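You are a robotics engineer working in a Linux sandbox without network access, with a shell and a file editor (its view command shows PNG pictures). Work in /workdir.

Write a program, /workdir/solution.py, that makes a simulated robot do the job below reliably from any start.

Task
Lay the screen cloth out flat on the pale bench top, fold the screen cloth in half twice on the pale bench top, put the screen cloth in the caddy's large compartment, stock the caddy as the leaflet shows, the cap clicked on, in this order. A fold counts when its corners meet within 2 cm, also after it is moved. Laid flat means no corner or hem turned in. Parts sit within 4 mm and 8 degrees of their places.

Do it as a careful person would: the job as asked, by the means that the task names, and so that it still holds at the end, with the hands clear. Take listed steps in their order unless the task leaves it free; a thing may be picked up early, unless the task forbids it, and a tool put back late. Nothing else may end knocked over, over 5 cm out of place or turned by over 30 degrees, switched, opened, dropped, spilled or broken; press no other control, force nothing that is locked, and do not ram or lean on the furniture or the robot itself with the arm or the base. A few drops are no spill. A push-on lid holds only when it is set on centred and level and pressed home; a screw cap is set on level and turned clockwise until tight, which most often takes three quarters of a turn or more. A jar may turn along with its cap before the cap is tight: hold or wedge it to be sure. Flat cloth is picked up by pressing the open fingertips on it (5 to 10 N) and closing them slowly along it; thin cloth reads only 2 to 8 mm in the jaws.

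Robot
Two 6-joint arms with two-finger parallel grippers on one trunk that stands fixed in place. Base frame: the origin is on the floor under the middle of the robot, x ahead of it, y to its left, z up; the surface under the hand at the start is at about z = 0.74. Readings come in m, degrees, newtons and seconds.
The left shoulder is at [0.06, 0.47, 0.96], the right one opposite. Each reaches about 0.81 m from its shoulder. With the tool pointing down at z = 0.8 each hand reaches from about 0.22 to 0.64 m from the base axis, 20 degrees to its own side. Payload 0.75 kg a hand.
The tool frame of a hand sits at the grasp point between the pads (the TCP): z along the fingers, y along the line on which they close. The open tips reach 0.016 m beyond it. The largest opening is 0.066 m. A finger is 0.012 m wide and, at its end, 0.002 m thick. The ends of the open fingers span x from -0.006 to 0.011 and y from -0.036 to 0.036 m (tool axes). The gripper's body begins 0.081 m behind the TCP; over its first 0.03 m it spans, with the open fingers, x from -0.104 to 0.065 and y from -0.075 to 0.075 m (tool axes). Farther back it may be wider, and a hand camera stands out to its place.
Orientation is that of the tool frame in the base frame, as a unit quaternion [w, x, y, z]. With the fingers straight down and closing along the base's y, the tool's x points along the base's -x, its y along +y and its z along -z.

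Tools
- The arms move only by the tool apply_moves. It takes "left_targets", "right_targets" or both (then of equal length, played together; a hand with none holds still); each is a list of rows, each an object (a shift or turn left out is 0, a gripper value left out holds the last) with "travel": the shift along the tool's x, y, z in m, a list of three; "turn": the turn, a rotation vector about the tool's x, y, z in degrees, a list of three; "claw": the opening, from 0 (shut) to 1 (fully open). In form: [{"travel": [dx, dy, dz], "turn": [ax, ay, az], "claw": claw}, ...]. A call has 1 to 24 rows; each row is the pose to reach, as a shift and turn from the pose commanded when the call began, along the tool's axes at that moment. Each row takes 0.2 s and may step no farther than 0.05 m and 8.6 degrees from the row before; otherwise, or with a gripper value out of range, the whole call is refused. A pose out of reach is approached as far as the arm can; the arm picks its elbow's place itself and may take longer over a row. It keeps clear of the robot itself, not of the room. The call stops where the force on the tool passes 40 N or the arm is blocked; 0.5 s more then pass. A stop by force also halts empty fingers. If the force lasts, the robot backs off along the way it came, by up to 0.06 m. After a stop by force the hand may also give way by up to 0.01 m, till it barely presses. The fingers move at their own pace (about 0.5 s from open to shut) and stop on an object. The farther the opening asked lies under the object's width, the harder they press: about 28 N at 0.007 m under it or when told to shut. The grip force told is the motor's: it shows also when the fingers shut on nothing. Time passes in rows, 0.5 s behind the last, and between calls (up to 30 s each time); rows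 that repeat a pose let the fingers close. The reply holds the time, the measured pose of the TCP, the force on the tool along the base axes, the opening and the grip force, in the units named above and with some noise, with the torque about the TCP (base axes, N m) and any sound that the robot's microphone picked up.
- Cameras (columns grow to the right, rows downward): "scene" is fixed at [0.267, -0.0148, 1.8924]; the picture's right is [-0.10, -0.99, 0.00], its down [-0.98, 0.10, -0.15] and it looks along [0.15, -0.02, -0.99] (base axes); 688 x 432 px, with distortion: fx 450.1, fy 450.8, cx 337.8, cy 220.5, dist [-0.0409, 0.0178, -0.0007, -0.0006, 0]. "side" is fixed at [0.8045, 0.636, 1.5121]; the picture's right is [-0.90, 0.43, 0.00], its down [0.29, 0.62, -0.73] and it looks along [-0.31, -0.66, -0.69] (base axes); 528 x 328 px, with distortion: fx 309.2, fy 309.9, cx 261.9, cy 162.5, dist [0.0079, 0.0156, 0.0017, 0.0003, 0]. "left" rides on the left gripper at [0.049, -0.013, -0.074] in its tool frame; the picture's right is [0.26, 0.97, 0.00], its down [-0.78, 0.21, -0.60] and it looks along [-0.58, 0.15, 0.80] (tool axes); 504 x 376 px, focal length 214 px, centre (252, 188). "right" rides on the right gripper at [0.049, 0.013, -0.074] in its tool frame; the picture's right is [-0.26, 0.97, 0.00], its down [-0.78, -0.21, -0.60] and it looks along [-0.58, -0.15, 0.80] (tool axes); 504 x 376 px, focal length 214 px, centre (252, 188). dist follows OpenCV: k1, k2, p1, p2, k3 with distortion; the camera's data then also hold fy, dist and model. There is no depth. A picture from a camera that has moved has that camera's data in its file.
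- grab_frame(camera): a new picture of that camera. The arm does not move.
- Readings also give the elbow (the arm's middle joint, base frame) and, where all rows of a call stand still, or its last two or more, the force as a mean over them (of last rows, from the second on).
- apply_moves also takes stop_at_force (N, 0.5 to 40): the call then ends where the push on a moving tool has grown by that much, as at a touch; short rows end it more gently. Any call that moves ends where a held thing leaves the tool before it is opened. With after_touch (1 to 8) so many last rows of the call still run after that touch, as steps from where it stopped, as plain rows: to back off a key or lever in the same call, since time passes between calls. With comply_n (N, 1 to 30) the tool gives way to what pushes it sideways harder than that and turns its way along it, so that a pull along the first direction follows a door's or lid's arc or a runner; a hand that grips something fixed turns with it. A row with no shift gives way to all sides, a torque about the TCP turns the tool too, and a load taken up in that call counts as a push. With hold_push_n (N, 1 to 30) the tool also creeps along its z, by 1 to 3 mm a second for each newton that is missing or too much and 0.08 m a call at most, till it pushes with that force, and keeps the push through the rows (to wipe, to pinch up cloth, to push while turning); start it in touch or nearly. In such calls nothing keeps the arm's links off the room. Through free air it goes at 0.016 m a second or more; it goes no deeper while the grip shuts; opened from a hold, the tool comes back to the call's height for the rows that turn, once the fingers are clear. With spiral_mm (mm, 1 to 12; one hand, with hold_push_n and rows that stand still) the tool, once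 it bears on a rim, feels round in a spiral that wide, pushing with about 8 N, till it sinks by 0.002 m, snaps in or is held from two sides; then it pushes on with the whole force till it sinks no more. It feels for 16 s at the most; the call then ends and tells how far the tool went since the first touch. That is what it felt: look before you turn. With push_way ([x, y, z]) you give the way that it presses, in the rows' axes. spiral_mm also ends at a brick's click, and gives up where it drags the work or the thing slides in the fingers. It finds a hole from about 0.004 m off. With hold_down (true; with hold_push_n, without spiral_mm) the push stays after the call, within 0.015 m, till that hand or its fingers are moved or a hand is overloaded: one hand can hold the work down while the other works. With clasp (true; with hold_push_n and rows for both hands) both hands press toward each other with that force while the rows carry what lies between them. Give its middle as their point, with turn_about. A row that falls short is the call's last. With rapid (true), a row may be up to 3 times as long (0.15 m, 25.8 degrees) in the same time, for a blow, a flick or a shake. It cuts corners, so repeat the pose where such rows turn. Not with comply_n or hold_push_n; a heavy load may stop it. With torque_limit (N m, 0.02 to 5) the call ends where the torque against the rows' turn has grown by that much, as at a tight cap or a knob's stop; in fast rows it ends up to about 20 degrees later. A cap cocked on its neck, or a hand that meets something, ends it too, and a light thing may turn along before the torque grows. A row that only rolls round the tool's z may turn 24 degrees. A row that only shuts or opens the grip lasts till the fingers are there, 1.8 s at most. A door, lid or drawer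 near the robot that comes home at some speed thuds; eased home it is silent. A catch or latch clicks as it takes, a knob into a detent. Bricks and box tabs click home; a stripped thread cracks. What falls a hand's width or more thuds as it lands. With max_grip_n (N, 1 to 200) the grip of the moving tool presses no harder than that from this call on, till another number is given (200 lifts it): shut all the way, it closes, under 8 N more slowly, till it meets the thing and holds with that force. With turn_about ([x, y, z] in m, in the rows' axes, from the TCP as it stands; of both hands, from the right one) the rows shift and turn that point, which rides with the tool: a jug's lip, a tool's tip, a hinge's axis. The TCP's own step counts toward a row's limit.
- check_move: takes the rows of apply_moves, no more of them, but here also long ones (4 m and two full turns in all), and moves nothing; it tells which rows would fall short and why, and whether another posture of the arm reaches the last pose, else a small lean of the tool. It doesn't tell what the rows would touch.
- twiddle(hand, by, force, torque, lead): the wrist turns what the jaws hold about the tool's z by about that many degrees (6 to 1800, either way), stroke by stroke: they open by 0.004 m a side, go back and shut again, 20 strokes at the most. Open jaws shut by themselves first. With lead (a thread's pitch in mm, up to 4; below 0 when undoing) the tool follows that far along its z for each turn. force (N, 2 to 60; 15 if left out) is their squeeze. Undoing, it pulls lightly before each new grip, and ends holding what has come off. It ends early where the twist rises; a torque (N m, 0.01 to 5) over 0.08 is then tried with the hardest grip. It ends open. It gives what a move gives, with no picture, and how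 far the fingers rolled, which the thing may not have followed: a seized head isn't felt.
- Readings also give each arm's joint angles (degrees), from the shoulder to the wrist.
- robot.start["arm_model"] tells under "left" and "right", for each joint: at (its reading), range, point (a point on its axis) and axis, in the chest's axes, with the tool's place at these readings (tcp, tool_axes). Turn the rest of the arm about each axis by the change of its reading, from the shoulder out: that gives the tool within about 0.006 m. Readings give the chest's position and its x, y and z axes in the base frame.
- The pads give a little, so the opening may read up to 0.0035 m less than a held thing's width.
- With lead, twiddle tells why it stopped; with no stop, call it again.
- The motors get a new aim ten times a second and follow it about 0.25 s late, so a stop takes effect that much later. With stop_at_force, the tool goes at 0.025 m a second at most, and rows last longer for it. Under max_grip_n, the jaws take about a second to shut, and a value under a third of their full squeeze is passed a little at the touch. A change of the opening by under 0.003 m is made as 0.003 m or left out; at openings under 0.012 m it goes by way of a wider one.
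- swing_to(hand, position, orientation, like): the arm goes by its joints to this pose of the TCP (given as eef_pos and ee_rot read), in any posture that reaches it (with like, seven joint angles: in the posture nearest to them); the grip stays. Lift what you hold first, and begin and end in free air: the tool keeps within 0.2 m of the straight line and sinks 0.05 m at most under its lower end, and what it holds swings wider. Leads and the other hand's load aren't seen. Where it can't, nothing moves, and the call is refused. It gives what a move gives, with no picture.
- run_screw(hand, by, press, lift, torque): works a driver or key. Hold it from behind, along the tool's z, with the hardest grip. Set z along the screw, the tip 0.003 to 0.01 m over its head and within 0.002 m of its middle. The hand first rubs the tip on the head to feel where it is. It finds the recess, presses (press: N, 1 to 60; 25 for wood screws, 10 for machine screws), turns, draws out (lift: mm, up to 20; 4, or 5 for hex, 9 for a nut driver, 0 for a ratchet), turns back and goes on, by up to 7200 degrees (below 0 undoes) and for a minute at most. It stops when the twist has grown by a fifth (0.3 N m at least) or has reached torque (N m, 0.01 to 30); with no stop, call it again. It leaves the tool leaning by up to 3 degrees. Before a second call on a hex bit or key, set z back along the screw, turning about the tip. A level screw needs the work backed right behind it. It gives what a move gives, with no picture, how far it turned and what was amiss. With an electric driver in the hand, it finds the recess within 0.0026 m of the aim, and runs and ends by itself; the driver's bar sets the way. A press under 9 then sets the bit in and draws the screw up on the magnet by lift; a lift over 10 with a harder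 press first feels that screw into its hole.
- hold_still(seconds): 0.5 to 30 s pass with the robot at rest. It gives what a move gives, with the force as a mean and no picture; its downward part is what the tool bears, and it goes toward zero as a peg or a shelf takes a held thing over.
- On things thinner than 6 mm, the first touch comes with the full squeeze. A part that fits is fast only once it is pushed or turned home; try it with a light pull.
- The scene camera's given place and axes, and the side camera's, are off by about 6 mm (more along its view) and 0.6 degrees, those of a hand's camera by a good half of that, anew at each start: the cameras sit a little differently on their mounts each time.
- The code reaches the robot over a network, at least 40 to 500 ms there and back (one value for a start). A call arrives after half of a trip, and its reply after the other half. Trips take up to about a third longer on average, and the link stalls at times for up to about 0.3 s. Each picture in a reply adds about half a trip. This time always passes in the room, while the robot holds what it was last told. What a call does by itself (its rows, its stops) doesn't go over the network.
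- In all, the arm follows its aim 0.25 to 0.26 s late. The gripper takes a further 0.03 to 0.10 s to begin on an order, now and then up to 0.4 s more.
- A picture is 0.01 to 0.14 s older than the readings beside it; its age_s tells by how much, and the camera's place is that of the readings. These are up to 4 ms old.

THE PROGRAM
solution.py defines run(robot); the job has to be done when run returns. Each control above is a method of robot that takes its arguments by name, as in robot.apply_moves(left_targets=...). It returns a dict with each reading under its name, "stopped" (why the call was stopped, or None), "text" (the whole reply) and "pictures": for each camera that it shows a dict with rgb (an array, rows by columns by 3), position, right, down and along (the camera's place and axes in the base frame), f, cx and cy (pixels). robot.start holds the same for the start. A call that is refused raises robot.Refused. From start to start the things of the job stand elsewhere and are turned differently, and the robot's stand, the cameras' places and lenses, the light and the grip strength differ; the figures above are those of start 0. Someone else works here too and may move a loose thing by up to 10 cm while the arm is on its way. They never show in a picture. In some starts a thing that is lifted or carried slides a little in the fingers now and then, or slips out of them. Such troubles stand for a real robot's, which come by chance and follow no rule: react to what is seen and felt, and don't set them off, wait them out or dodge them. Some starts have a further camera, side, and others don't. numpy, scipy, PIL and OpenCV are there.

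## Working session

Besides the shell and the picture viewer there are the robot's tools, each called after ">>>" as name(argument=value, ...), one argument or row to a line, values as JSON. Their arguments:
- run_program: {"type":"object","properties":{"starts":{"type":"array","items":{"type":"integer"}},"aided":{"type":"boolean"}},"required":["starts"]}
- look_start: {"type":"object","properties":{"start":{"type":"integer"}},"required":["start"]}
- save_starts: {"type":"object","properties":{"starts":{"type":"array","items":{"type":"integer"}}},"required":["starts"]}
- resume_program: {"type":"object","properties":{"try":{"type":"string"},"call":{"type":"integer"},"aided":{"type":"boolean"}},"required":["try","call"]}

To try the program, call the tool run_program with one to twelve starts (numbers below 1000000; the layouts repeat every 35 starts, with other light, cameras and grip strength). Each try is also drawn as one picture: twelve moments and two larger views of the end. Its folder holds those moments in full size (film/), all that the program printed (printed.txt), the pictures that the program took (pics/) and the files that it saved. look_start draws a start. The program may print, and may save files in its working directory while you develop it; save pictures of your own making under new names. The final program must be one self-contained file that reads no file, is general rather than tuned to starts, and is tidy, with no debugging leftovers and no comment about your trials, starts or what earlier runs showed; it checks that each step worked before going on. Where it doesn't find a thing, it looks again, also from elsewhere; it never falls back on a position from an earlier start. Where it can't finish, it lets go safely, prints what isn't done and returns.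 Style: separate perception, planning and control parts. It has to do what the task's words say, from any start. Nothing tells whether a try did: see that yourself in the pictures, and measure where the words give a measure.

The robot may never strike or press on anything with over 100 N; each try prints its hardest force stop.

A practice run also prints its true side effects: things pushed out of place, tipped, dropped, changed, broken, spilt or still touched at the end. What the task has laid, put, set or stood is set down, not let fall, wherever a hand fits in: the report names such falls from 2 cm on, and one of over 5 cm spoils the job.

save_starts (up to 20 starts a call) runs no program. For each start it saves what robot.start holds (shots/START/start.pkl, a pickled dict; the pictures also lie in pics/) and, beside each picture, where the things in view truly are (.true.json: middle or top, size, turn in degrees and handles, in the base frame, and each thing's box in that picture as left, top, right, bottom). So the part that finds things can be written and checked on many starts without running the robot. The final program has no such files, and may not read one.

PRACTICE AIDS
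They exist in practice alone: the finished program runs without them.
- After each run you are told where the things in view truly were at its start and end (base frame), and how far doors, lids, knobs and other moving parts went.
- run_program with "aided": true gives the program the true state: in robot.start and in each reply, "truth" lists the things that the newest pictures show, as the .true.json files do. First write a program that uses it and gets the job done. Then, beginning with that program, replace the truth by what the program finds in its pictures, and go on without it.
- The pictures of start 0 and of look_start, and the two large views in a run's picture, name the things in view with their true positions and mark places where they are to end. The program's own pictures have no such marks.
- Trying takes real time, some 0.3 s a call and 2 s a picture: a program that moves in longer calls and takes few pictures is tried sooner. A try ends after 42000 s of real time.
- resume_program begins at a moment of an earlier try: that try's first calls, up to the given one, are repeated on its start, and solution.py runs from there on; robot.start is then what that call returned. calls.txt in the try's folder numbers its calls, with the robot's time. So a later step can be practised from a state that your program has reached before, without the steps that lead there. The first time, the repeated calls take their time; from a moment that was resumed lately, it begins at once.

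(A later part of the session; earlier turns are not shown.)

```bash
cd /workdir; cat src/33_plan_cloth.py
```

```text
# ======================================================================================
# Planning: spreading the cloth
# ======================================================================================

DEEP_INSET, DEEP_OPENING = 0.052, 0.045       # of pinches that leave the hem beyond them flat
STROKE_INSETS = (0.006, 0.009, 0.003, 0.006)  # how far inside a corner's tip the finger comes down, stroke by stroke
HEM_GAP = CLOTH_SIDE - 0.024      # between two pinches at the ends of a hem
TOWARDS = {180 + turn: (turn / 25) ** 2 for turn in range(-40, 41, 10)}
AWAY = {turn: (turn / 25) ** 2 for turn in range(-40, 41, 10)}


def tip_spot(cloth, tip, ridge, slack, inset):
    return Spot(cloth.points[tip] - inset * cloth.outward(tip), ridge, slack)


def hem_spots(cloth, tips, deeper):
    """Spots by two tips. At a square corner the pinch lies close to the side, clear of the hem between them."""
    ends = cloth.points[list(tips)]
    full = np.array([cloth.full_corner(tip) for tip in tips])
    ends = np.where(length(full - ends)[:, None] < 0.009, (full + ends) / 2, ends)
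    along = unit(ends[1] - ends[0])
    inward = np.array([-along[1], along[0]]) * np.sign(np.cross(np.r_[along, 0], np.r_[cloth.middle - ends[0], 0])[2])
    spots = []
    for tip, end, way in zip(tips, ends, (along, -along)):
        spot = tip_spot(cloth, tip, heading(along), 75, 0.027 + deeper)
        square = end + (0.013 + deeper / 3) * way + (0.023 + deeper) * inward
        spots.append(replace(spot, place=square) if cloth.depth(square)[0] > 0.009 else spot)
    return spots


def tip_doubt(cloth, tip):
    """What speaks against a tip of the outline being one of the cloth's corners."""
    near, far = cloth.angles(0.018)[tip], cloth.angles(0.045)[tip]
    return (max(near - 105, 0) / 18) ** 2 + (max(far - 100, 0) / 22) ** 2


def tip_pairs(cloth, last_held):
    """Pairs of tips with what speaks against them: the ends of a hem are best, opposite corners next."""
    pairs = []
    for tips in itertools.combinations(cloth.tips()[:8], 2):
        ends = cloth.points[list(tips)]
        span = length(ends[1] - ends[0])
        hem = ((span - 0.287) / (0.022 if span > 0.287 else 0.04)) ** 2 + min((cloth.bulge(*tips) / 0.025) ** 2, 2.5)
        diagonal = 3.5 + ((span - 0.4) / 0.07) ** 2 + 10 * (cloth.share > 0.62)
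        held = (cdist(ends, last_held) < 0.06).any(1).sum()
        pairs.append((min(hem, diagonal) + sum(tip_doubt(cloth, tip) for tip in tips) + (0, 0.5, 8)[held], tips))
    return sorted(pairs, key=lambda pair: pair[0])


def plan_two_hands(errors, bench, last_held, deeper):
    """The best two pinches for stretching the cloth; or None. Deeper inside a corner they take its upper layer only."""
    cloth, solids = bench.cloth, bench.solids()
    best = (7.0 if cloth.share < 0.35 else 10.0 if cloth.share < 0.62 else 14.0, None)
    for cost, tips in tip_pairs(cloth, last_held):
        for order in (tips, tips[::-1]) if cost < best[0] else ():
            for grips in itertools.islice(pinch_pairs(errors, hem_spots(cloth, order, deeper), solids), 6):
                total = cost + 0.3 * sum(grip.cost for grip in grips.values())
                if total < best[0] and paths_clear(raising_bar(errors, bench, grips)[0], solids):
                    best = total, grips
    log('pairs', [(round(float(c), 1), mm(cloth.points[t[0]]), mm(cloth.points[t[1]])) for c, t in tip_pairs(cloth, last_held)[:3]], 'best %.1f' % best[0])  #D
    return best[1]


def raising_bar(errors, bench, grips):
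    """Paths that lift the cloth by two pinches and bring it before the robot, and the bar's key there."""
    key, twists = bar_between(grips, 0.035)
    top = np.array([bench.corner[0] / 2 + 0.31, bench.work_area().middle[1] / 2 + 0.05, BENCH_Z + 0.34, -90, key[4]])
    halfway = np.r_[0.6 * key[:2] + 0.2 * (bench.cloth.middle + top[:2]), BENCH_Z + 0.2, key[3:]]
    return bar_paths(errors, [key, halfway, top], twists), top


def plan_bar_lay(errors, bench, key, twists, trail, tilts=(0, 0)):
    """Paths that take a cloth that hangs from two hands down to the bench, and their heading; None if there are none."""
    best = np.inf, None
    for cost, end, way in trail.sites(bench, SIDES, key[4])[:30]:
        keys = trail.keys(end, way, wrap(way, 180) - 90, key[4])
        over = np.r_[keys[0, :2], max(keys[0, 2], min(key[2], keys[0, 2] + 0.03)), keys[0, 3:]]
        last = bar_paths(errors, keys[[-1, -1]], twists, tilts) if cost < best[0] else None
        cost += sum((path[-1].axes[2, 1] / 0.08) ** 2 for path in last.values()) if last else np.inf
        if cost < best[0] and paths_clear(paths := bar_paths(errors, [key, over, *keys], twists, tilts), bench.solids()):
            best = cost, (paths, way)
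            log('site', mm(end), way, 'cost %.1f' % cost)  #D
    return best[1]


def whole_hems(cloth, last_held):
    """The ends of the stretches of outline that look like whole hems, with what speaks against each; best first."""
    if cloth.share > 0.7:
        frame = cloth.frame()
        hems = [(frame[[k - 1, k]], 0.0) for k in range(4)]
    else:
        hems = [(cloth.points[list(tips)], 1 + sum(tip_doubt(cloth, tip) for tip in tips))
                for tips in itertools.combinations(cloth.tips()[:8], 2)]
    rated = []
    for ends, doubt in hems:
        doubt += ((length(ends[1] - ends[0]) - 0.29) / 0.015) ** 2 + ((np.minimum(cloth.depth(ends), 0) / 0.02) ** 2).sum()
        doubt += (abs(cloth.depth(np.linspace(*ends, 9)[2:-2])).max() / 0.012) ** 2
        rated.append((doubt + 3.0 * (cdist(ends, last_held) < 0.09).any(1).all(), ends))
    return sorted(rated, key=lambda hem: hem[0])


def deep_spots(cloth, ends, tries):
    """Spots by the two sides, so far inside a hem that a flap of cloth is left beyond the fingers."""
    along = unit(ends[1] - ends[0])
    inward = unit(cloth.middle - ends[0] - along * (along @ (cloth.middle - ends[0])))
    spots = []
    for end, way in zip(ends, (along, -along)):
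        places = end + (DEEP_INSET + 0.003 * tries) * inward + np.arange(-0.02, 0.06, 0.002)[:, None] * way
        inside = np.min([cloth.depth(places + off * inward) for off in (-0.02, 0, 0.02)], axis=0) > 0.015 + 0.004 * tries
        spots += [Spot(place, heading(along), 15, DEEP_OPENING) for place in places[inside][:1]]
    return spots


def plan_deep_hold(errors, bench, last_held, tries):
    """Pinches well inside a hem that lies out whole; or None."""
    best, solids = (5.0, None), bench.solids()
    for doubt, ends in whole_hems(bench.cloth, last_held):
        spots = deep_spots(bench.cloth, ends, tries) if doubt < best[0] else []
        for order in (spots, spots[::-1]) if len(spots) == 2 else ():
            for grips in itertools.islice(pinch_pairs(errors, order, solids), 6):
                cost = doubt + 0.5 * sum(grip.cost for grip in grips.values())
                if cost < best[0] and paths_clear(raising_bar(errors, bench, grips)[0], solids):
                    best = cost, grips
    log('hems', [(round(float(c), 1), mm(e.mean(0))) for c, e in whole_hems(bench.cloth, last_held)[:4]], 'best %.1f' % best[0])  #D
    return best[1]


def presses_at(errors, bench, rim, inward, shift):
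    """The ways for shut fingers to press on the cloth just inside a point of its rim and shift it, best first."""
    places = rim + np.arange(0.02, 0.1, 0.004)[:, None] * inward
    found, solids = [], bench.solids()
    for place in places[bench.cloth.depth(places) > 0.017][:7:3]:
        for turn in (0, -40, 40, -80, 80) if len(found) < 3 else ():
            yaw = heading(place - SHOULDER[errors.side][:2]) + turn
            tilt = max(level_tilt(errors.side, at_height(at, BENCH_Z - 0.005), yaw) for at in (place, place + shift))
            options = (Pinch(place, yaw, tilt + more, 0.0, ((tilt + more) / 30) ** 2 + (length(place - rim) / 0.04) ** 2 + (turn / 200) ** 2)
                       for more in (0, 15, -15))
            found += itertools.islice((press for press in options if press.possible(errors, solids)
                                       and replace(press, place=place + shift).possible(errors, solids)), 1)
    return sorted(found, key=lambda press: press.cost)


def plan_draw(errors, bench, options):
    """The best of some options (cost, two points of the rim, the ways in from them, their shifts): its points,
    and the hands' presses and shifts; or None."""
    best = np.inf, None
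    for (cost, *ends), order in itertools.product(sorted(options, key=lambda option: option[0]), (1, -1)):
        ways = [presses_at(errors[side], bench, *end) if cost < best[0] else [] for side, *end in zip(SIDES[::order], *ends)]
        for pair in itertools.product(*ways):
            total, presses = cost + pair[0].cost + pair[1].cost, dict(zip(SIDES[::order], pair))
            if total < best[0] and both_fit(errors, presses):
                best = total, (ends[0], presses, dict(zip(SIDES[::order], ends[2])))
    return best[1]


def slack_lines(cloth):
    """Lines across the cloth that are too short, each with its lack. A pull along the weave cannot do harm,
    but a diagonal must not be drawn longer than the weave allows, or it rises in a ridge."""
    frame, weave = cloth.frame(), cloth.weave()
    spans = length(weave[:, :, 1] - weave[:, :, 0])
    diagonal = length(np.minimum(spans.max(1), CLOTH_SIDE - 0.002))
    lines = [(ends, CLOTH_SIDE - span) for ends, span in zip(weave.reshape(-1, 2, 2), spans.flat) if span < CLOTH_SIDE - 0.009]
    return lines + [(ends, min(lack, 0.06)) for ends in (frame[::2], frame[1::2]) if (lack := diagonal - length(ends[1] - ends[0])) > 0.006]


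def plan_pull(errors, bench, in_vain):
    """How to pull the cloth taut along a slack line, unless such a line has been pulled in vain; or None."""
    options = []
    for (ends, lack), share in itertools.product(slack_lines(bench.cloth), (0.5, 0.3, 0.7, 0.1, 0.9)):
        inward = unit(ends[::-1] - ends)
        shifts = -inward * (lack * np.array([[share], [1 - share]]) + 0.01)
        cramped = ((np.maximum(0.02 - room_at(bench, ends + shifts), 0) / 0.015) ** 2).sum()
        if all(abs(inward[0] @ unit(other[1] - other[0])) < 0.9 for other in in_vain):
            options.append((cramped + abs(share - 0.5) - lack / 0.008, ends, inward, shifts))
    log('slack', [(mm(e.mean(0)), round(float(heading(e[1] - e[0]))), round(1000 * l)) for e, l in slack_lines(bench.cloth)])  #D
    return plan_draw(errors, bench, options)


def plan_fold_pull(errors, bench):
    """How to pull the doubled cloth taut along its fold; None if it is taut or there is no way."""
    ways = heading(bench.fold_faces) + np.array([-45, 45])
    ends = np.array([bench.cloth.corner_towards(direction(way))[0] for way in ways])
    lack = CLOTH_SIDE - length(ends[1] - ends[0])
    return plan_draw(errors, bench, [(0, ends, -direction(ways).T, unit(ends - ends[::-1]) * (lack / 2 + 0.008))] if lack > 0.008 else [])


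def pinning(grip, pin, outward, opening, lift):
    """The pose in which one fingertip is on the cloth at pin, and the other so far outwards and so high above it."""
    dip = np.degrees(np.arcsin(lift / opening))
    return replace(grip, place=pin + opening / 2 * outward).dipping(heading(-outward), dip).above(lift / 2)


def plan_stroke(errors, bench, corner, inset, arch):
    """How to take the curl out of a corner. One finger pins the cloth; the other sweeps out over the corner, comes down
    just inside its tip, and bends it into so narrow an arch and back. Give the hand, its first grip, its poses and openings; or None."""
    outward, solids = unit(corner - bench.cloth.middle), bench.solids()
    width = np.clip(0.004 - 2 * bench.cloth.depth(corner)[0], 0.034, 0.058)
    pin, options = corner - (width + inset) * outward, []
    openings = np.r_[0.006 + (width - 0.006) * eased(9), [width] * 4, np.interp(range(1, 12), (0, 5, 6, 11), (width, arch, arch, width))]
    lifts = np.r_[np.minimum(0.2 * openings[:9], 0.0065), np.linspace(0.005, 0, 3), [0] * 12]
    for side in SIDES:
        for grip in pinches(errors[side], Spot(pin + width / 2 * outward, heading(outward) + 90, 30, width), solids):
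            start = replace(grip, place=pin + 0.003 * outward, opening=0.006).dipping(heading(-outward), 11.5)
            if start.possible(errors[side], solids):
                options.append((side, start, [pinning(grip, pin, outward, *row) for row in zip(openings, lifts)], openings))
    return min(options, key=lambda option: option[1].cost, default=None)


def plan_peek(errors, bench, corner):
    """How to bring a hand's camera low over the cloth, looking out across a corner: the hand, its heading,
    and its poses above and below; or None."""
    options = []
    for turn, side, height in itertools.product((0, -15, 15), SIDES, (0.065, 0.095)):
        yaw = heading(corner - bench.cloth.middle) + turn
        poses = hand_path(errors[side], [[*(corner - 0.085 * direction(yaw)), z, yaw, 32] for z in (SAFE_Z, BENCH_Z + height)])
        if poses and clearance(hand_balls(poses[1], FULL_OPENING), bench.solids()) > 0.005:
            twist = wrap(yaw - heading(corner - SHOULDER[side][:2]))
            cost = abs(slant(poses[1].point(CAMERA_PLACE[side]), corner, yaw) - 1.5) + abs(poses[1].axes[2, 1]) + abs(turn) / 50 + abs(twist) / 400
            options += [(cost, (side, yaw, *poses))] if cost < 1.2 else []
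    return min(options, key=lambda option: option[0], default=(0, None))[1]


def plan_slide(errors, bench):
    """How to draw a flat cloth by its leading hem to where it has more room; or None."""
    frame, options = bench.cloth.frame(), []
    room = lambda shift: min(room_at(bench, bench.cloth.points + shift).min(), 0.015)
    for k, turn, way in itertools.product(range(4), (-45, 0, 45), (0.015, 0.03, 0.045)):
        corners = frame[[k - 1, k]]
        ahead = direction(heading(corners.mean(0) - bench.cloth.middle) + turn)
        if room(way * ahead) > room(0) + 0.005:
            options.append(((0.015 - room(way * ahead)) / 0.002 + abs(turn) / 45 + way / 0.03,
                            corners, unit(bench.cloth.middle - corners), np.array([(way + 0.008) * ahead] * 2)))
    return plan_draw(errors, bench, options)


def sheet_shape(gap, hang, ahead=0.035):
    """The outline of a cloth that trails behind a bar: a triangle behind a long bar, else a rectangle."""
    half = gap / 2 + 0.012
    back = 0.03 if gap > 0.33 else half
    return [(ahead, half), (-hang, back), (-hang, -back), (ahead, -half)]


def on_floor(bench, spot):
    """The spot, raised if it lies in the caddy or on the tray."""
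    return replace(spot, floor=BENCH_Z + 2 * LINING * (bench.floor_at(spot.place) > BENCH_Z))


def inner_spots(bench):
    """Spots well inside a cloth whose tips no hand can get at."""
    cloth = bench.cloth
    places = np.vstack([cloth.middle, (cloth.middle + cloth.points[::len(cloth.points) // 6]) / 2])
    return [on_floor(bench, Spot(place, 0, 90, 0.045)) for place in places[(cloth.depth(places) > 0.015) & (bench.floor_at(places) > 0)]]


def plan_one_hand(errors, bench, last_held, tries):
    """A pinch at a tip, and a path that lets the cloth hang from it and lays it out as a strip; or None."""
    cloth, solids, options = bench.cloth, bench.solids(), []
    tips = cloth.tips(widest=170)
    for tip, side in itertools.product(tips[:8], SIDES):
        spot = on_floor(bench, tip_spot(cloth, tip, heading(cloth.outward(tip)), 60, 0.025 + 0.006 * min(tries, 3)))
        held_before = (length(last_held - spot.place) < 0.04).sum()
        merit = length(cloth.points[tip] - cloth.middle) / 0.05 - tip_doubt(cloth, tip) - 3 * held_before
        options += [(0.3 * grip.cost - merit, side, grip) for grip in pinches(errors[side], spot, solids)[:3]]
    for spot, side in itertools.product(inner_spots(bench) if not options else (), SIDES):
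        options += [(grip.cost, side, grip) for grip in pinches(errors[side], spot, solids)[:1]]
    hang = 0.385
    for _, side, grip in sorted(options, key=lambda option: option[0]):
        trail = Trail(paying_out(hang, 0.012), [(0.02, 0), (-0.25, 0.07), (-hang, 0), (-0.25, -0.07)],
                      {-MIRROR[side] * way: ((way - 70) / 25) ** 2 for way in range(30, 101, 10)})
        for _, end, way in trail.sites(bench, [side])[:12]:
            top = at_height(cloth.middle, BENCH_Z + hang + 0.13)
            yaw = heading(end - SHOULDER[side][:2]) if abs(wrap(grip.yaw - heading(top - SHOULDER[side]))) < 100 else grip.yaw
            keys = trail.keys(end, way, yaw, 0)
            rising = [grip.key(0.035), grip.key(0.09), [*(grip.place + top[:2]) / 2, BENCH_Z + 0.2, grip.yaw, 0], [*top, yaw, 0],
                      [*(keys[0, :2] + top[:2]) / 2, top[2] - 0.02, yaw, 0]]
            paths = {side: hand_path(errors[side], filled_in([*rising, *keys]))}
            if paths_clear(paths, solids):
                log('strip', side, mm(grip.place), round(grip.yaw), grip.tilt, mm(end), way)  #D
                return {side: grip}, paths
    return None
```

```bash
cd /workdir/dev; cat > a81.py <<'E'
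from a66 import *
R=[]
for f in sorted(glob.glob('/workdir/runs/*_start*/p[0-9]*.pkl')):
    d=pickle.load(open(f,'rb'))
    if 'sview' not in d or 'screen cloth' not in d['truth']: continue
    o=Outline(d['outline'])
    if o.share>0.33: continue
    C=np.array(d['truth']['screen cloth']['own_corners']); way=heading(d['out']); V=mk(d['view']); corner=d['corner']
    s=see_curl((mk(d['sview']),V),corner,way)
    gap=length(C[:,None]-C[None]).max()*1000; z=C[:,2].max()*1000-740
    p=V.project(at_height(corner,CLOTH_Z+0.008)).round().astype(int)
    im=np.pad(V.rgb,((60,60),(60,60),(0,0)))[p[1]+60-25:p[1]+60+25,p[0]+60-35:p[0]+60+35]
    im=cv2.resize(im,None,fx=2.5,fy=2.5,interpolation=cv2.INTER_CUBIC)
    cv2.putText(im,'g%.0f z%.0f r%.0f'%(gap,z,1000*s.rise),(2,12),0,.45,(255,0,0))
    R.append((z,f[14:-4],gap,1000*s.rise,s.pointed,s.shaded,im))
R.sort(key=lambda r:r[0])
for r in R: print('%-22s z %.0f gap %.0f rise %.1f %s %s'%(r[1],r[0],r[2],r[3],r[4],r[5]))
I=[r[-1] for r in R]; I+=[0*I[0]]*(-len(I)%8); Image.fromarray(np.vstack([np.hstack(I[k:k+8]) for k in range(0,len(I),8)])).save('/workdir/view/a.png')
E
rm -f ../view/a.png; python3 a81.py
```

```text
103_start71/p403       z 3 gap 15 rise 1.3 False False
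102_start43/p312       z 6 gap 11 rise 6.4 True False
102_start43/p295       z 7 gap 15 rise 8.9 True False
104_start108/p283      z 7 gap 21 rise 4.4 False False
104_start130/p587      z 7 gap 20 rise 9.1 False False
108_start142/p790      z 7 gap 14 rise 6.6 True True
103_start93/p527       z 8 gap 18 rise 8.6 True False
104_start112/p462      z 8 gap 10 rise 6.3 True False
108_start131/p533      z 9 gap 22 rise 12.8 False False
109_start142/p339      z 9 gap 12 rise 5.9 False False
109_start143/p464      z 9 gap 9 rise 10.0 False False
103_start100/p346      z 11 gap 14 rise 6.2 True False
103_start101/p775      z 11 gap 17 rise 10.6 False False
103_start72/p306       z 11 gap 16 rise 8.1 False False
104_start122/p775      z 11 gap 10 rise 8.5 False False
104_start124/p805      z 11 gap 22 rise 11.4 False False
104_start132/p1049     z 11 gap 11 rise 10.4 True False
104_start138/p390      z 11 gap 16 rise 7.6 False True
109_start146/p887      z 11 gap 14 rise 10.8 False False
109_start75/p644       z 11 gap 13 rise 12.0 True False
103_start71/p994       z 12 gap 23 rise 11.4 False False
103_start98/p475       z 12 gap 19 rise 9.9 False False
104_start125/p417      z 12 gap 12 rise 11.3 True False
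104_start127/p564      z 12 gap 12 rise 12.5 False False
104_start138/p1178     z 12 gap 13 rise 11.2 True False
109_start131/p288      z 12 gap 14 rise 12.6 False False
109_start140/p642      z 12 gap 13 rise 1.1 False False
109_start143/p786      z 12 gap 12 rise 12.8 False False
109_start150/p469      z 12 gap 11 rise 9.9 False False
109_start141/p746      z 13 gap 12 rise 13.8 False False
109_start148/p278      z 13 gap 14 rise 13.3 True False
109_start142/p947      z 14 gap 15 rise 14.4 True False
104_start124/p790      z 15 gap 22 rise 16.1 True False
104_start132/p1034     z 15 gap 15 rise 15.0 True False
109_start141/p834      z 15 gap 18 rise 11.7 True False
109_start142/p929      z 15 gap 17 rise 15.3 True False
104_start138/p375      z 17 gap 18 rise 15.7 True True
109_start141/p816      z 17 gap 20 rise 14.8 True False
109_start140/p624      z 18 gap 16 rise 17.4 True False
109_start141/p763      z 18 gap 18 rise 17.5 True False
103_start101/p758      z 19 gap 19 rise 19.4 True False
109_start141/p780      z 20 gap 24 rise 17.9 True False
109_start141/p798      z 20 gap 22 rise 18.1 True False
109_start146/p397      z 20 gap 20 rise 13.4 True False
109_start109/p964      z 21 gap 24 rise 10.7 False False
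```

View /workdir/view/a.png

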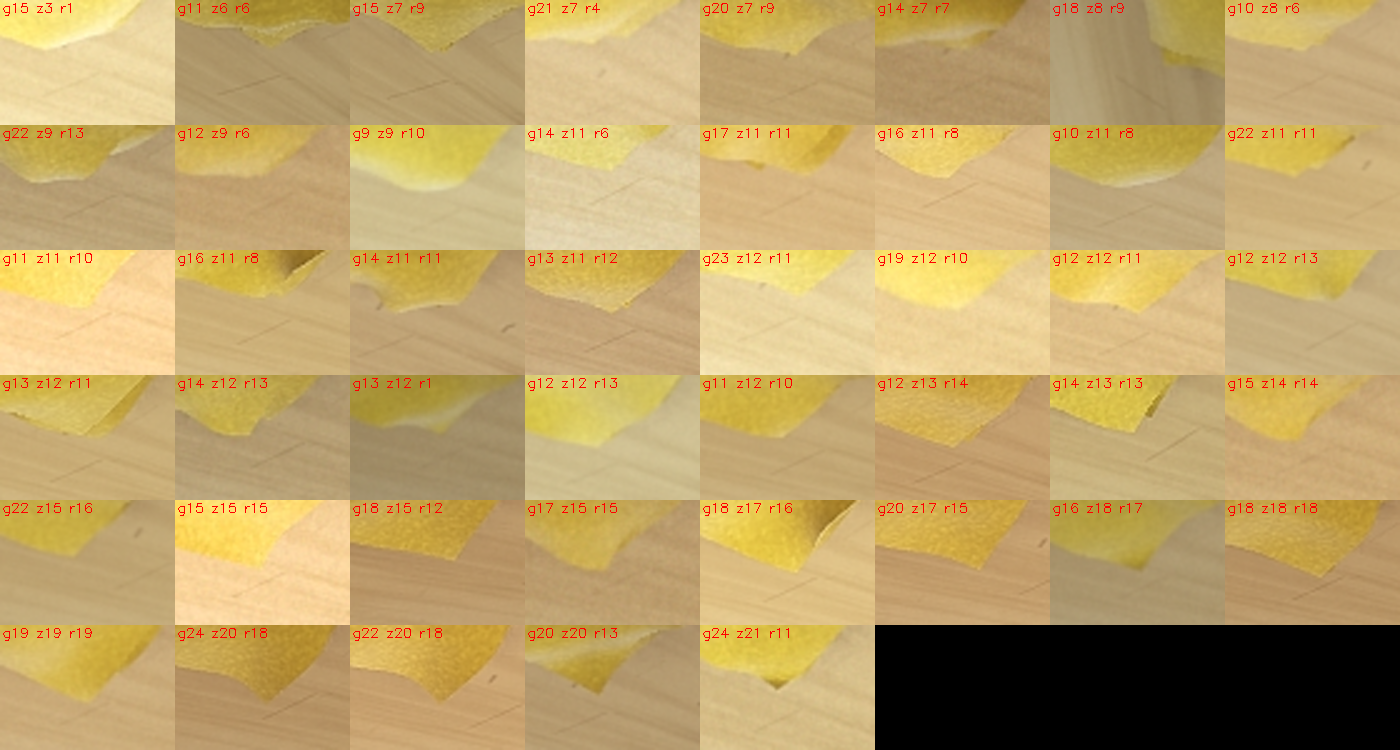

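```bash
cd /workdir/dev; cat > a82.py <<'E'
from a66 import *
def feat(views, corner, way):
    along, across = np.mgrid[-0.04:0.05:0.0005, -0.036:0.036:0.001]
    places = at_height(corner + np.dstack([along, across]) @ rot_z(way)[:2, :2].T, CLOTH_Z)
    cloths = [blobs((sample(yellowness(view), view.project(places)) > 0.15) | (along < -0.035))[0] for view in views]
    edges = np.where(cloths, along, along[0]).max(1)
    juts = edges.max(1)
    light = sample(tints(views[1])[..., 2], views[1].project(places))
    core=shrink(cloths[1], 1.5); base=np.median(light[core & (np.hypot(along, across) < 0.042)])
    d=np.hypot(along-juts[1],across-across[0,edges[1].argmax()])
    out=[base-light[core & (np.hypot(along, across) < 0.042)].min()]
    for r in (0.005,0.008):
        m=cloths[1]&(d<r); out+=[base-light[m].min(), base-light[m].mean()]
    return out
R=[]
for f in sorted(glob.glob('/workdir/runs/*_start*/p[0-9]*.pkl')):
    d=pickle.load(open(f,'rb'))
    if 'sview' not in d or 'screen cloth' not in d['truth']: continue
    o=Outline(d['outline'])
    if o.share>0.33: continue
    C=np.array(d['truth']['screen cloth']['own_corners']); way=heading(d['out']); V=mk(d['view']); corner=d['corner']
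    s=see_curl((mk(d['sview']),V),corner,way)
    gap=length(C[:,None]-C[None]).max()*1000; z=C[:,2].max()*1000-740
    R.append((z,f[14:-4],gap,1000*s.rise,np.round(feat((mk(d['sview']),V),corner,way),2)))
R.sort(key=lambda r:r[0])
for r in R: print('%-22s z %.0f gap %.0f rise %4.1f %s'%(r[1],r[0],r[2],r[3],r[4]))
E
python3 a82.py
```

```text
103_start71/p403       z 3 gap 15 rise  1.3 [ 0.06  0.01 -0.03  0.03 -0.02]
102_start43/p312       z 6 gap 11 rise  6.4 [ 0.11 -0.07 -0.08 -0.03 -0.09]
102_start43/p295       z 7 gap 15 rise  8.9 [ 0.11  0.05 -0.    0.05 -0.01]
104_start108/p283      z 7 gap 21 rise  4.4 [ 0.06 -0.02 -0.04  0.02 -0.03]
104_start130/p587      z 7 gap 20 rise  9.1 [ 0.14 -0.04 -0.07 -0.04 -0.07]
108_start142/p790      z 7 gap 14 rise  6.6 [ 0.3  -0.   -0.06  0.03 -0.05]
103_start93/p527       z 8 gap 18 rise  8.6 [0.11 0.13 0.1  0.13 0.09]
104_start112/p462      z 8 gap 10 rise  6.3 [ 0.1  -0.01 -0.05  0.01 -0.05]
108_start131/p533      z 9 gap 22 rise 12.8 [ 0.28 -0.01 -0.05  0.   -0.05]
109_start142/p339      z 9 gap 12 rise  5.9 [ 0.13  0.   -0.05  0.02 -0.05]
109_start143/p464      z 9 gap 9 rise 10.0 [ 0.07  0.02 -0.05  0.04 -0.04]
103_start100/p346      z 11 gap 14 rise  6.2 [ 0.13  0.01 -0.01  0.02 -0.01]
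103_start101/p775      z 11 gap 17 rise 10.6 [0.17 0.03 0.01 0.07 0.02]
103_start72/p306       z 11 gap 16 rise  8.1 [ 0.11 -0.   -0.03  0.01 -0.03]
104_start122/p775      z 11 gap 10 rise  8.5 [ 0.11 -0.02 -0.04  0.01 -0.04]
104_start124/p805      z 11 gap 22 rise 11.4 [ 0.17  0.04 -0.    0.04 -0.01]
104_start132/p1049     z 11 gap 11 rise 10.4 [ 0.08  0.02 -0.01  0.02 -0.02]
104_start138/p390      z 11 gap 16 rise  7.6 [ 0.47  0.   -0.03  0.03 -0.02]
109_start146/p887      z 11 gap 14 rise 10.8 [ 0.07 -0.02 -0.06 -0.01 -0.06]
109_start75/p644       z 11 gap 13 rise 12.0 [ 0.15  0.04 -0.02  0.04 -0.04]
103_start71/p994       z 12 gap 23 rise 11.4 [ 0.06  0.   -0.01  0.02 -0.01]
103_start98/p475       z 12 gap 19 rise  9.9 [ 0.1  -0.   -0.04  0.02 -0.03]
104_start125/p417      z 12 gap 12 rise 11.3 [ 0.07 -0.   -0.02  0.04 -0.02]
104_start127/p564      z 12 gap 12 rise 12.5 [0.08 0.08 0.06 0.08 0.05]
104_start138/p1178     z 12 gap 13 rise 11.2 [ 0.15  0.01 -0.01  0.05 -0.01]
109_start131/p288      z 12 gap 14 rise 12.6 [ 0.13  0.05 -0.01  0.08 -0.01]
109_start140/p642      z 12 gap 13 rise  1.1 [ 0.06  0.03 -0.03  0.03 -0.03]
109_start143/p786      z 12 gap 12 rise 12.8 [ 0.07 -0.03 -0.05  0.01 -0.05]
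109_start150/p469      z 12 gap 11 rise  9.9 [ 0.15  0.04 -0.03  0.04 -0.03]
109_start141/p746      z 13 gap 12 rise 13.8 [ 0.12  0.03 -0.02  0.05 -0.02]
109_start148/p278      z 13 gap 14 rise 13.3 [0.3  0.07 0.01 0.08 0.  ]
109_start142/p947      z 14 gap 15 rise 14.4 [ 0.14  0.05  0.01  0.05 -0.01]
104_start124/p790      z 15 gap 22 rise 16.1 [ 0.1   0.04 -0.02  0.04 -0.01]
104_start132/p1034     z 15 gap 15 rise 15.0 [ 0.07  0.01  0.    0.02 -0.  ]
109_start141/p834      z 15 gap 18 rise 11.7 [0.13 0.07 0.01 0.07 0.01]
109_start142/p929      z 15 gap 17 rise 15.3 [ 0.15  0.05 -0.01  0.05 -0.03]
104_start138/p375      z 17 gap 18 rise 15.7 [ 0.43  0.02 -0.03  0.02 -0.03]
109_start141/p816      z 17 gap 20 rise 14.8 [0.12 0.07 0.03 0.08 0.03]
109_start140/p624      z 18 gap 16 rise 17.4 [0.13 0.13 0.11 0.13 0.09]
109_start141/p763      z 18 gap 18 rise 17.5 [0.13 0.06 0.01 0.1  0.01]
103_start101/p758      z 19 gap 19 rise 19.4 [ 0.16  0.01 -0.01  0.03 -0.01]
109_start141/p780      z 20 gap 24 rise 17.9 [0.09 0.07 0.05 0.07 0.05]
109_start141/p798      z 20 gap 22 rise 18.1 [0.1  0.08 0.06 0.08 0.06]
109_start146/p397      z 20 gap 20 rise 13.4 [0.11 0.11 0.07 0.11 0.07]
109_start109/p964      z 21 gap 24 rise 10.7 [0.28 0.28 0.2  0.28 0.14]
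```

```bash
cd /workdir/dev; cat > e1.py <<'E'
from ed import sub
sub('src/22_cloth_view.py',
("""    shaded: bool = False        # its tip leans back over the cloth
""","""    shaded: bool = False        # its tip leans back over the cloth
    dimness: float = 0.0        # of its very tip, which is darker the steeper it stands

    @property
    def top_rise(self):
        \"\"\"The rise of the top one of several corners. If it is steep it is drawn in, and those below hide that from above.\"\"\"
        return self.rise + 0.03 * max(self.dimness, 0)
"""),
("""    light = sample(tints(views[1])[..., 2], views[1].project(places))[shrink(cloths[1], 1.5) & (np.hypot(along, across) < 0.042)]
    return Curl(0.003 + (juts[1] - juts[0]) / (slants[1] - slants[0]), beside.max() < juts[1] - 0.011, np.median(light) - light.min() > SHADOW)
""","""    light = sample(tints(views[1])[..., 2], views[1].project(places))
    near = light[shrink(cloths[1], 1.5) & (np.hypot(along, across) < 0.042)]
    tip = light[cloths[1] & (np.hypot(along - juts[1], across - across[0, edges[1].argmax()]) < 0.005)]
    return Curl(0.003 + (juts[1] - juts[0]) / (slants[1] - slants[0]), beside.max() < juts[1] - 0.011,
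                np.median(near) - near.min() > SHADOW, np.median(near) - tip.mean())
"""))
sub('src/64_fold_jobs.py',("open_corner(bench)).rise <","open_corner(bench)).top_rise <"))
sub('src/34_plan_folds.py',("yaw, tilt, 0.046)","yaw, tilt, 0.046, roll=-2)"),
("replace(first, place=drawn)","replace(first, place=drawn, roll=0)"))
sub('src/51_cloth_skills.py',("replace(grip, roll=(0, 2.5, -2.5)","replace(grip, roll=grip.roll + (0, 2.5, -2.5)"))
E
python3 e1.py; cd /workdir; cat src/31_plan_hands.py
```

```text
# ======================================================================================
# Planning: pinches, and ways for one or two hands that hold the cloth
# ======================================================================================

PINCH_OPENING = 0.035
ROW_STEP = 0.03
WRIST_REACH = 0.592


def lean_to_reach(side, tips, hand=HAND + TIP[2], reach=WRIST_REACH):
    """How far the fingers must lean away from the shoulder to bring their tips to these points; 180 out of reach."""
    way = np.asarray(tips) - SHOULDER[side]
    share = (length(way) ** 2 + hand ** 2 - reach ** 2) / (2 * hand * length(way))
    lean = np.degrees(np.arctan2(way[..., 2], length(way[..., :2])) + np.arcsin(np.clip(share, -1, 1)))
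    return np.where(share < 0.99, lean, 180.0)


def reaching(errors, tip, yaw, tilt=0.0, roll=0.0):
    """A pose with the fingers tilted towards the heading yaw and rolled to the right of it,
    and leaning outwards no more than they must; or None."""
    radial = rot_z(heading(tip - SHOULDER[errors.side]))
    axes = radial.T @ hand_axes(yaw, tilt) @ rot_x(roll)
    out, across, up = axes[:, 2] * (HAND + TIP[2])
    least = lean_to_reach(errors.side, tip, np.hypot(out, up), np.sqrt(WRIST_REACH ** 2 - across ** 2))
    for lean in np.arange(max(least - np.degrees(np.arctan2(out, -up)), 0), 95, 2.0):
        pose = Pose.with_tip(tip, radial @ rot_y(-lean) @ axes)
        if reach_left(errors, pose) > 1.5:
            return pose
    return None


def level_tilt(side, tip, yaw):
    """The least tilt with which level fingertips reach a point; 0 if there is none."""
    tilts = np.array(sorted(range(-32, 42, 2), key=abs))
    wrists = [Pose.with_tip(tip, hand_axes(yaw, tilt)).point([0, 0, -HAND]) for tilt in tilts]
    return float(tilts[np.argmax(length(np.array(wrists) - SHOULDER[side]) < WRIST_REACH)])


def filled_in(keys, turning=6.0):
    """Rows from key to key; a key is x, y, z, a heading, and anything else that changes evenly."""
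    keys = np.array(keys, float)
    counts = np.maximum(length(np.diff(keys[:, :3], axis=0)) / ROW_STEP, abs(np.diff(keys[:, 3])) / turning).astype(int) + 1
    return np.vstack([np.linspace(a, b, count + 1)[1:] for a, b, count in zip(keys, keys[1:], counts)])


def hand_path(errors, rows):
    """Poses for rows of x, y, z, yaw, tilt and perhaps roll; None if one is out of reach."""
    path = []
    for row in rows:
        path.append(reaching(errors, np.array(row[:3]), *row[3:]))
        if path[-1] is None:
            return None
    return path


def bar_tip(side, key):
    """Where a hand's tips are for a key of the bar: the middle, heading and length of the line from left to right."""
    return np.r_[key[:2] + MIRROR[side] * key[4] / 2 * direction(key[3]), key[2]]


def bar_paths(errors, keys, twists, tilts=(0, 0)):
    """Poses of both hands for keys of the bar. Near the bench they tilt further, if that keeps the fingertips level."""
    paths = {}
    low = np.array(keys)[:, 2] < BENCH_Z + 0.05
    level = [max([tilt] + [level_tilt(side, bar_tip(side, key), key[3] + twists[side]) for key in np.array(keys)[low]], key=abs)
             for side, tilt in zip(SIDES, tilts)]
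    rows = filled_in(np.c_[keys, np.where(low[:, None], level, tilts)])
    for i, side in enumerate(SIDES):
        paths[side] = hand_path(errors[side], [[*bar_tip(side, row), row[3] + twists[side], row[5 + i]] for row in rows])
        if paths[side] is None:
            return None
    return paths


def paths_clear(paths, solids, margin=0.003):
    """Whether there are paths, and hands with shut fingers keep clear of each other and of the solids on them."""
    if paths is None or None in paths.values():
        return False
    some = {side: path[::-2] for side, path in paths.items()}
    return (all(clearance(hand_balls(pose, 0.004), solids) > margin for path in some.values() for pose in path)
            and (len(some) == 1 or paths_apart(some) > 0.008))


@dataclass
class Spot:
    """A place on the cloth to pinch. The fingers raise a ridge with this heading, give or take the slack."""
    place: np.ndarray
    ridge: float
    slack: float = 30.0
    opening: float = PINCH_OPENING
    floor: float = BENCH_Z


@dataclass
class Pinch:
    """A way to pinch a spot with both fingertips on the bench."""
    place: np.ndarray
    yaw: float
    tilt: float
    opening: float
    cost: float = 0.0
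    floor: float = BENCH_Z
    roll: float = 0.0

    def above(self, height):
        """The pose with the fingertips' lowest edge so high over the floor."""
        lowest = 0.005 * abs(np.sin(np.radians(self.tilt)))
        return Pose.with_tip(at_height(self.place, self.floor + height + lowest), hand_axes(self.yaw, self.tilt) @ rot_x(self.roll))

    def dipping(self, way, angle):
        """The same with the hand rolled, so that the finger on the side of the heading way is the lower."""
        return replace(self, roll=angle * np.sign(wrap(way - self.yaw)))

    def key(self, height):
        return [*self.place, self.floor + height, self.yaw, self.tilt]

    def hovering(self, errors):
        return reaching(errors, at_height(self.place, SAFE_Z), self.yaw, self.tilt)

    def possible(self, errors, solids):
        return (all(reach_left(errors, self.above(height)) > 1 for height in (-0.004, 0.035))
                and self.hovering(errors) is not None
                and all(clearance(hand_balls(self.above(height), self.opening + 0.004), solids) > 0.003
                        for height in (0, 0.03, 0.07)))


def pinches(errors, spot, solids):
    """The ways for one hand to pinch a spot, best first."""
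    found, radial = [], heading(spot.place - SHOULDER[errors.side][:2])
    if lean_to_reach(errors.side, at_height(spot.place, BENCH_Z)) > 42:
        return found
    for flip, off in itertools.product((0, 180), np.arange(-90, 90, 15.0)):
        yaw = radial + wrap(spot.ridge + flip + off - radial)
        least = level_tilt(errors.side, at_height(spot.place, BENCH_Z), yaw)
        for tilt in (least + np.copysign(more, least) for more in (0, 12, 24)) if abs(off) <= spot.slack else ():
            cost = (off / 40) ** 2 + (tilt / 35) ** 2 + ((yaw - radial) / 200) ** 2
            option = Pinch(spot.place, yaw, tilt, spot.opening, cost, spot.floor)
            if abs(tilt) < 42 and option.possible(errors, solids):
                found.append(option)
                break
    return sorted(found, key=lambda option: option.cost)


def both_fit(errors, grips):
    """Whether the hands can come to their pinches together."""
    over = {side: grip.hovering(errors[side]) for side, grip in grips.items()}
    return (min(arms_apart(over), arms_apart({side: grip.above(0) for side, grip in grips.items()})) > 0.016
            and transit({side: stowed(side) for side in SIDES}, over, 0.25) is not None)


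def pinch_pairs(errors, spots, solids):
    """The ways to pinch two spots, the first with the left hand, best first."""
    left = pinches(errors["left"], spots[0], solids)
    right = pinches(errors["right"], spots[1], solids) if left else []
    for pair in sorted(itertools.product(left, right), key=lambda pair: pair[0].cost + pair[1].cost):
        if both_fit(errors, dict(zip(SIDES, pair))):
            yield dict(zip(SIDES, pair))


def bar_between(grips, height=0.0):
    """The key of the bar between two pinches, and each hand's yaw against it."""
    left, right = (grips[side].place for side in SIDES)
    way = -90 + wrap(heading(right - left) + 90)
    return np.r_[(left + right) / 2, BENCH_Z + height, way, length(right - left)], {side: grips[side].yaw - way for side in SIDES}


def room_at(bench, places):
    """How far places on the bench are from its edges and from the things on it."""
    solids = [bench.tray, bench.caddy, *bench.standing()]
    return np.min([solid.beside(places) - 0.06 * (solid.top > CARRY_Z) for solid in solids]
                  + [places[..., 0] - bench.corner[0] + 0.005, bench.corner[0] + 0.46 - places[..., 0]], axis=0)


def over_work_area(errors, bench, z):
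    place = bench.work_area().middle / 2 + [0.18, 0.01 - 0.05 * MIRROR[errors.side]]
    return reaching(errors, at_height(place, z), heading(place - SHOULDER[errors.side][:2]))


def paying_out(hang, end=0.008):
    """Ways back from the end, and heights, along which a hanging cloth first grazes the bench and is then paid out."""
    return [(hang + 0.04, hang + 0.012), (hang - 0.025, hang - 0.02), (0.42 * hang, max(0.55 * hang, end + 0.03)), (0.0, end)]


@dataclass
class Trail:
    """How a hanging cloth is to be laid down behind the fingertips."""
    steps: list             # the fingertips' ways back from the end, and their heights
    shape: list             # the cloth's outline about the end: ahead, to the left
    ways: dict              # the headings in which the fingertips may travel, each with a cost
    rate: object = None     # gives further costs for ends and a heading, if it matters where the cloth lies

    def keys(self, end, way, *rest):
        return np.array([[*(end - back * direction(way)), BENCH_Z + height, *rest] for back, height in self.steps])

    def sites(self, bench, sides, gap=0.0):
        """Costs, ends and headings, best first."""
        grid = Grid(bench.place(0.02, 0.84), bench.place(0.42, 0.26), 0.0125)
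        ends, sites = grid.xy.reshape(-1, 2), []
        outline = resampled(np.array(self.shape), 0.03)
        for way, cost in self.ways.items():
            room = room_at(bench, ends[:, None] + outline @ rot_z(way)[:2, :2].T).min(1)
            cost = cost + (self.rate(ends, way) if self.rate else 0) + (np.maximum(0.022 - room, 0) / 0.012) ** 2
            for side, (back, height) in itertools.product(sides, (self.steps[0], (0, 0.008))):
                tips = ends - back * direction(way) + [0, -MIRROR[side] * gap / 2] @ rot_z(wrap(way, 180))[:2, :2].T
                lean = np.maximum(lean_to_reach(side, at_height(tips, BENCH_Z + height)), 0)
                cost = cost + (lean / (25 if back == 0 else 60)) ** 2 + 50 * (lean > (42 if back == 0 else 90))
                cost = cost + (np.maximum(tips[:, 0] - bench.corner[0] - 0.44, 0) / 0.01) ** 2 + (np.maximum(0.23 - tips[:, 0], 0) / 0.02) ** 2
            sites += [(cost[i], ends[i], way) for i in np.argsort(cost)[:40:5]]
        return sorted(sites, key=lambda site: site[0])
```

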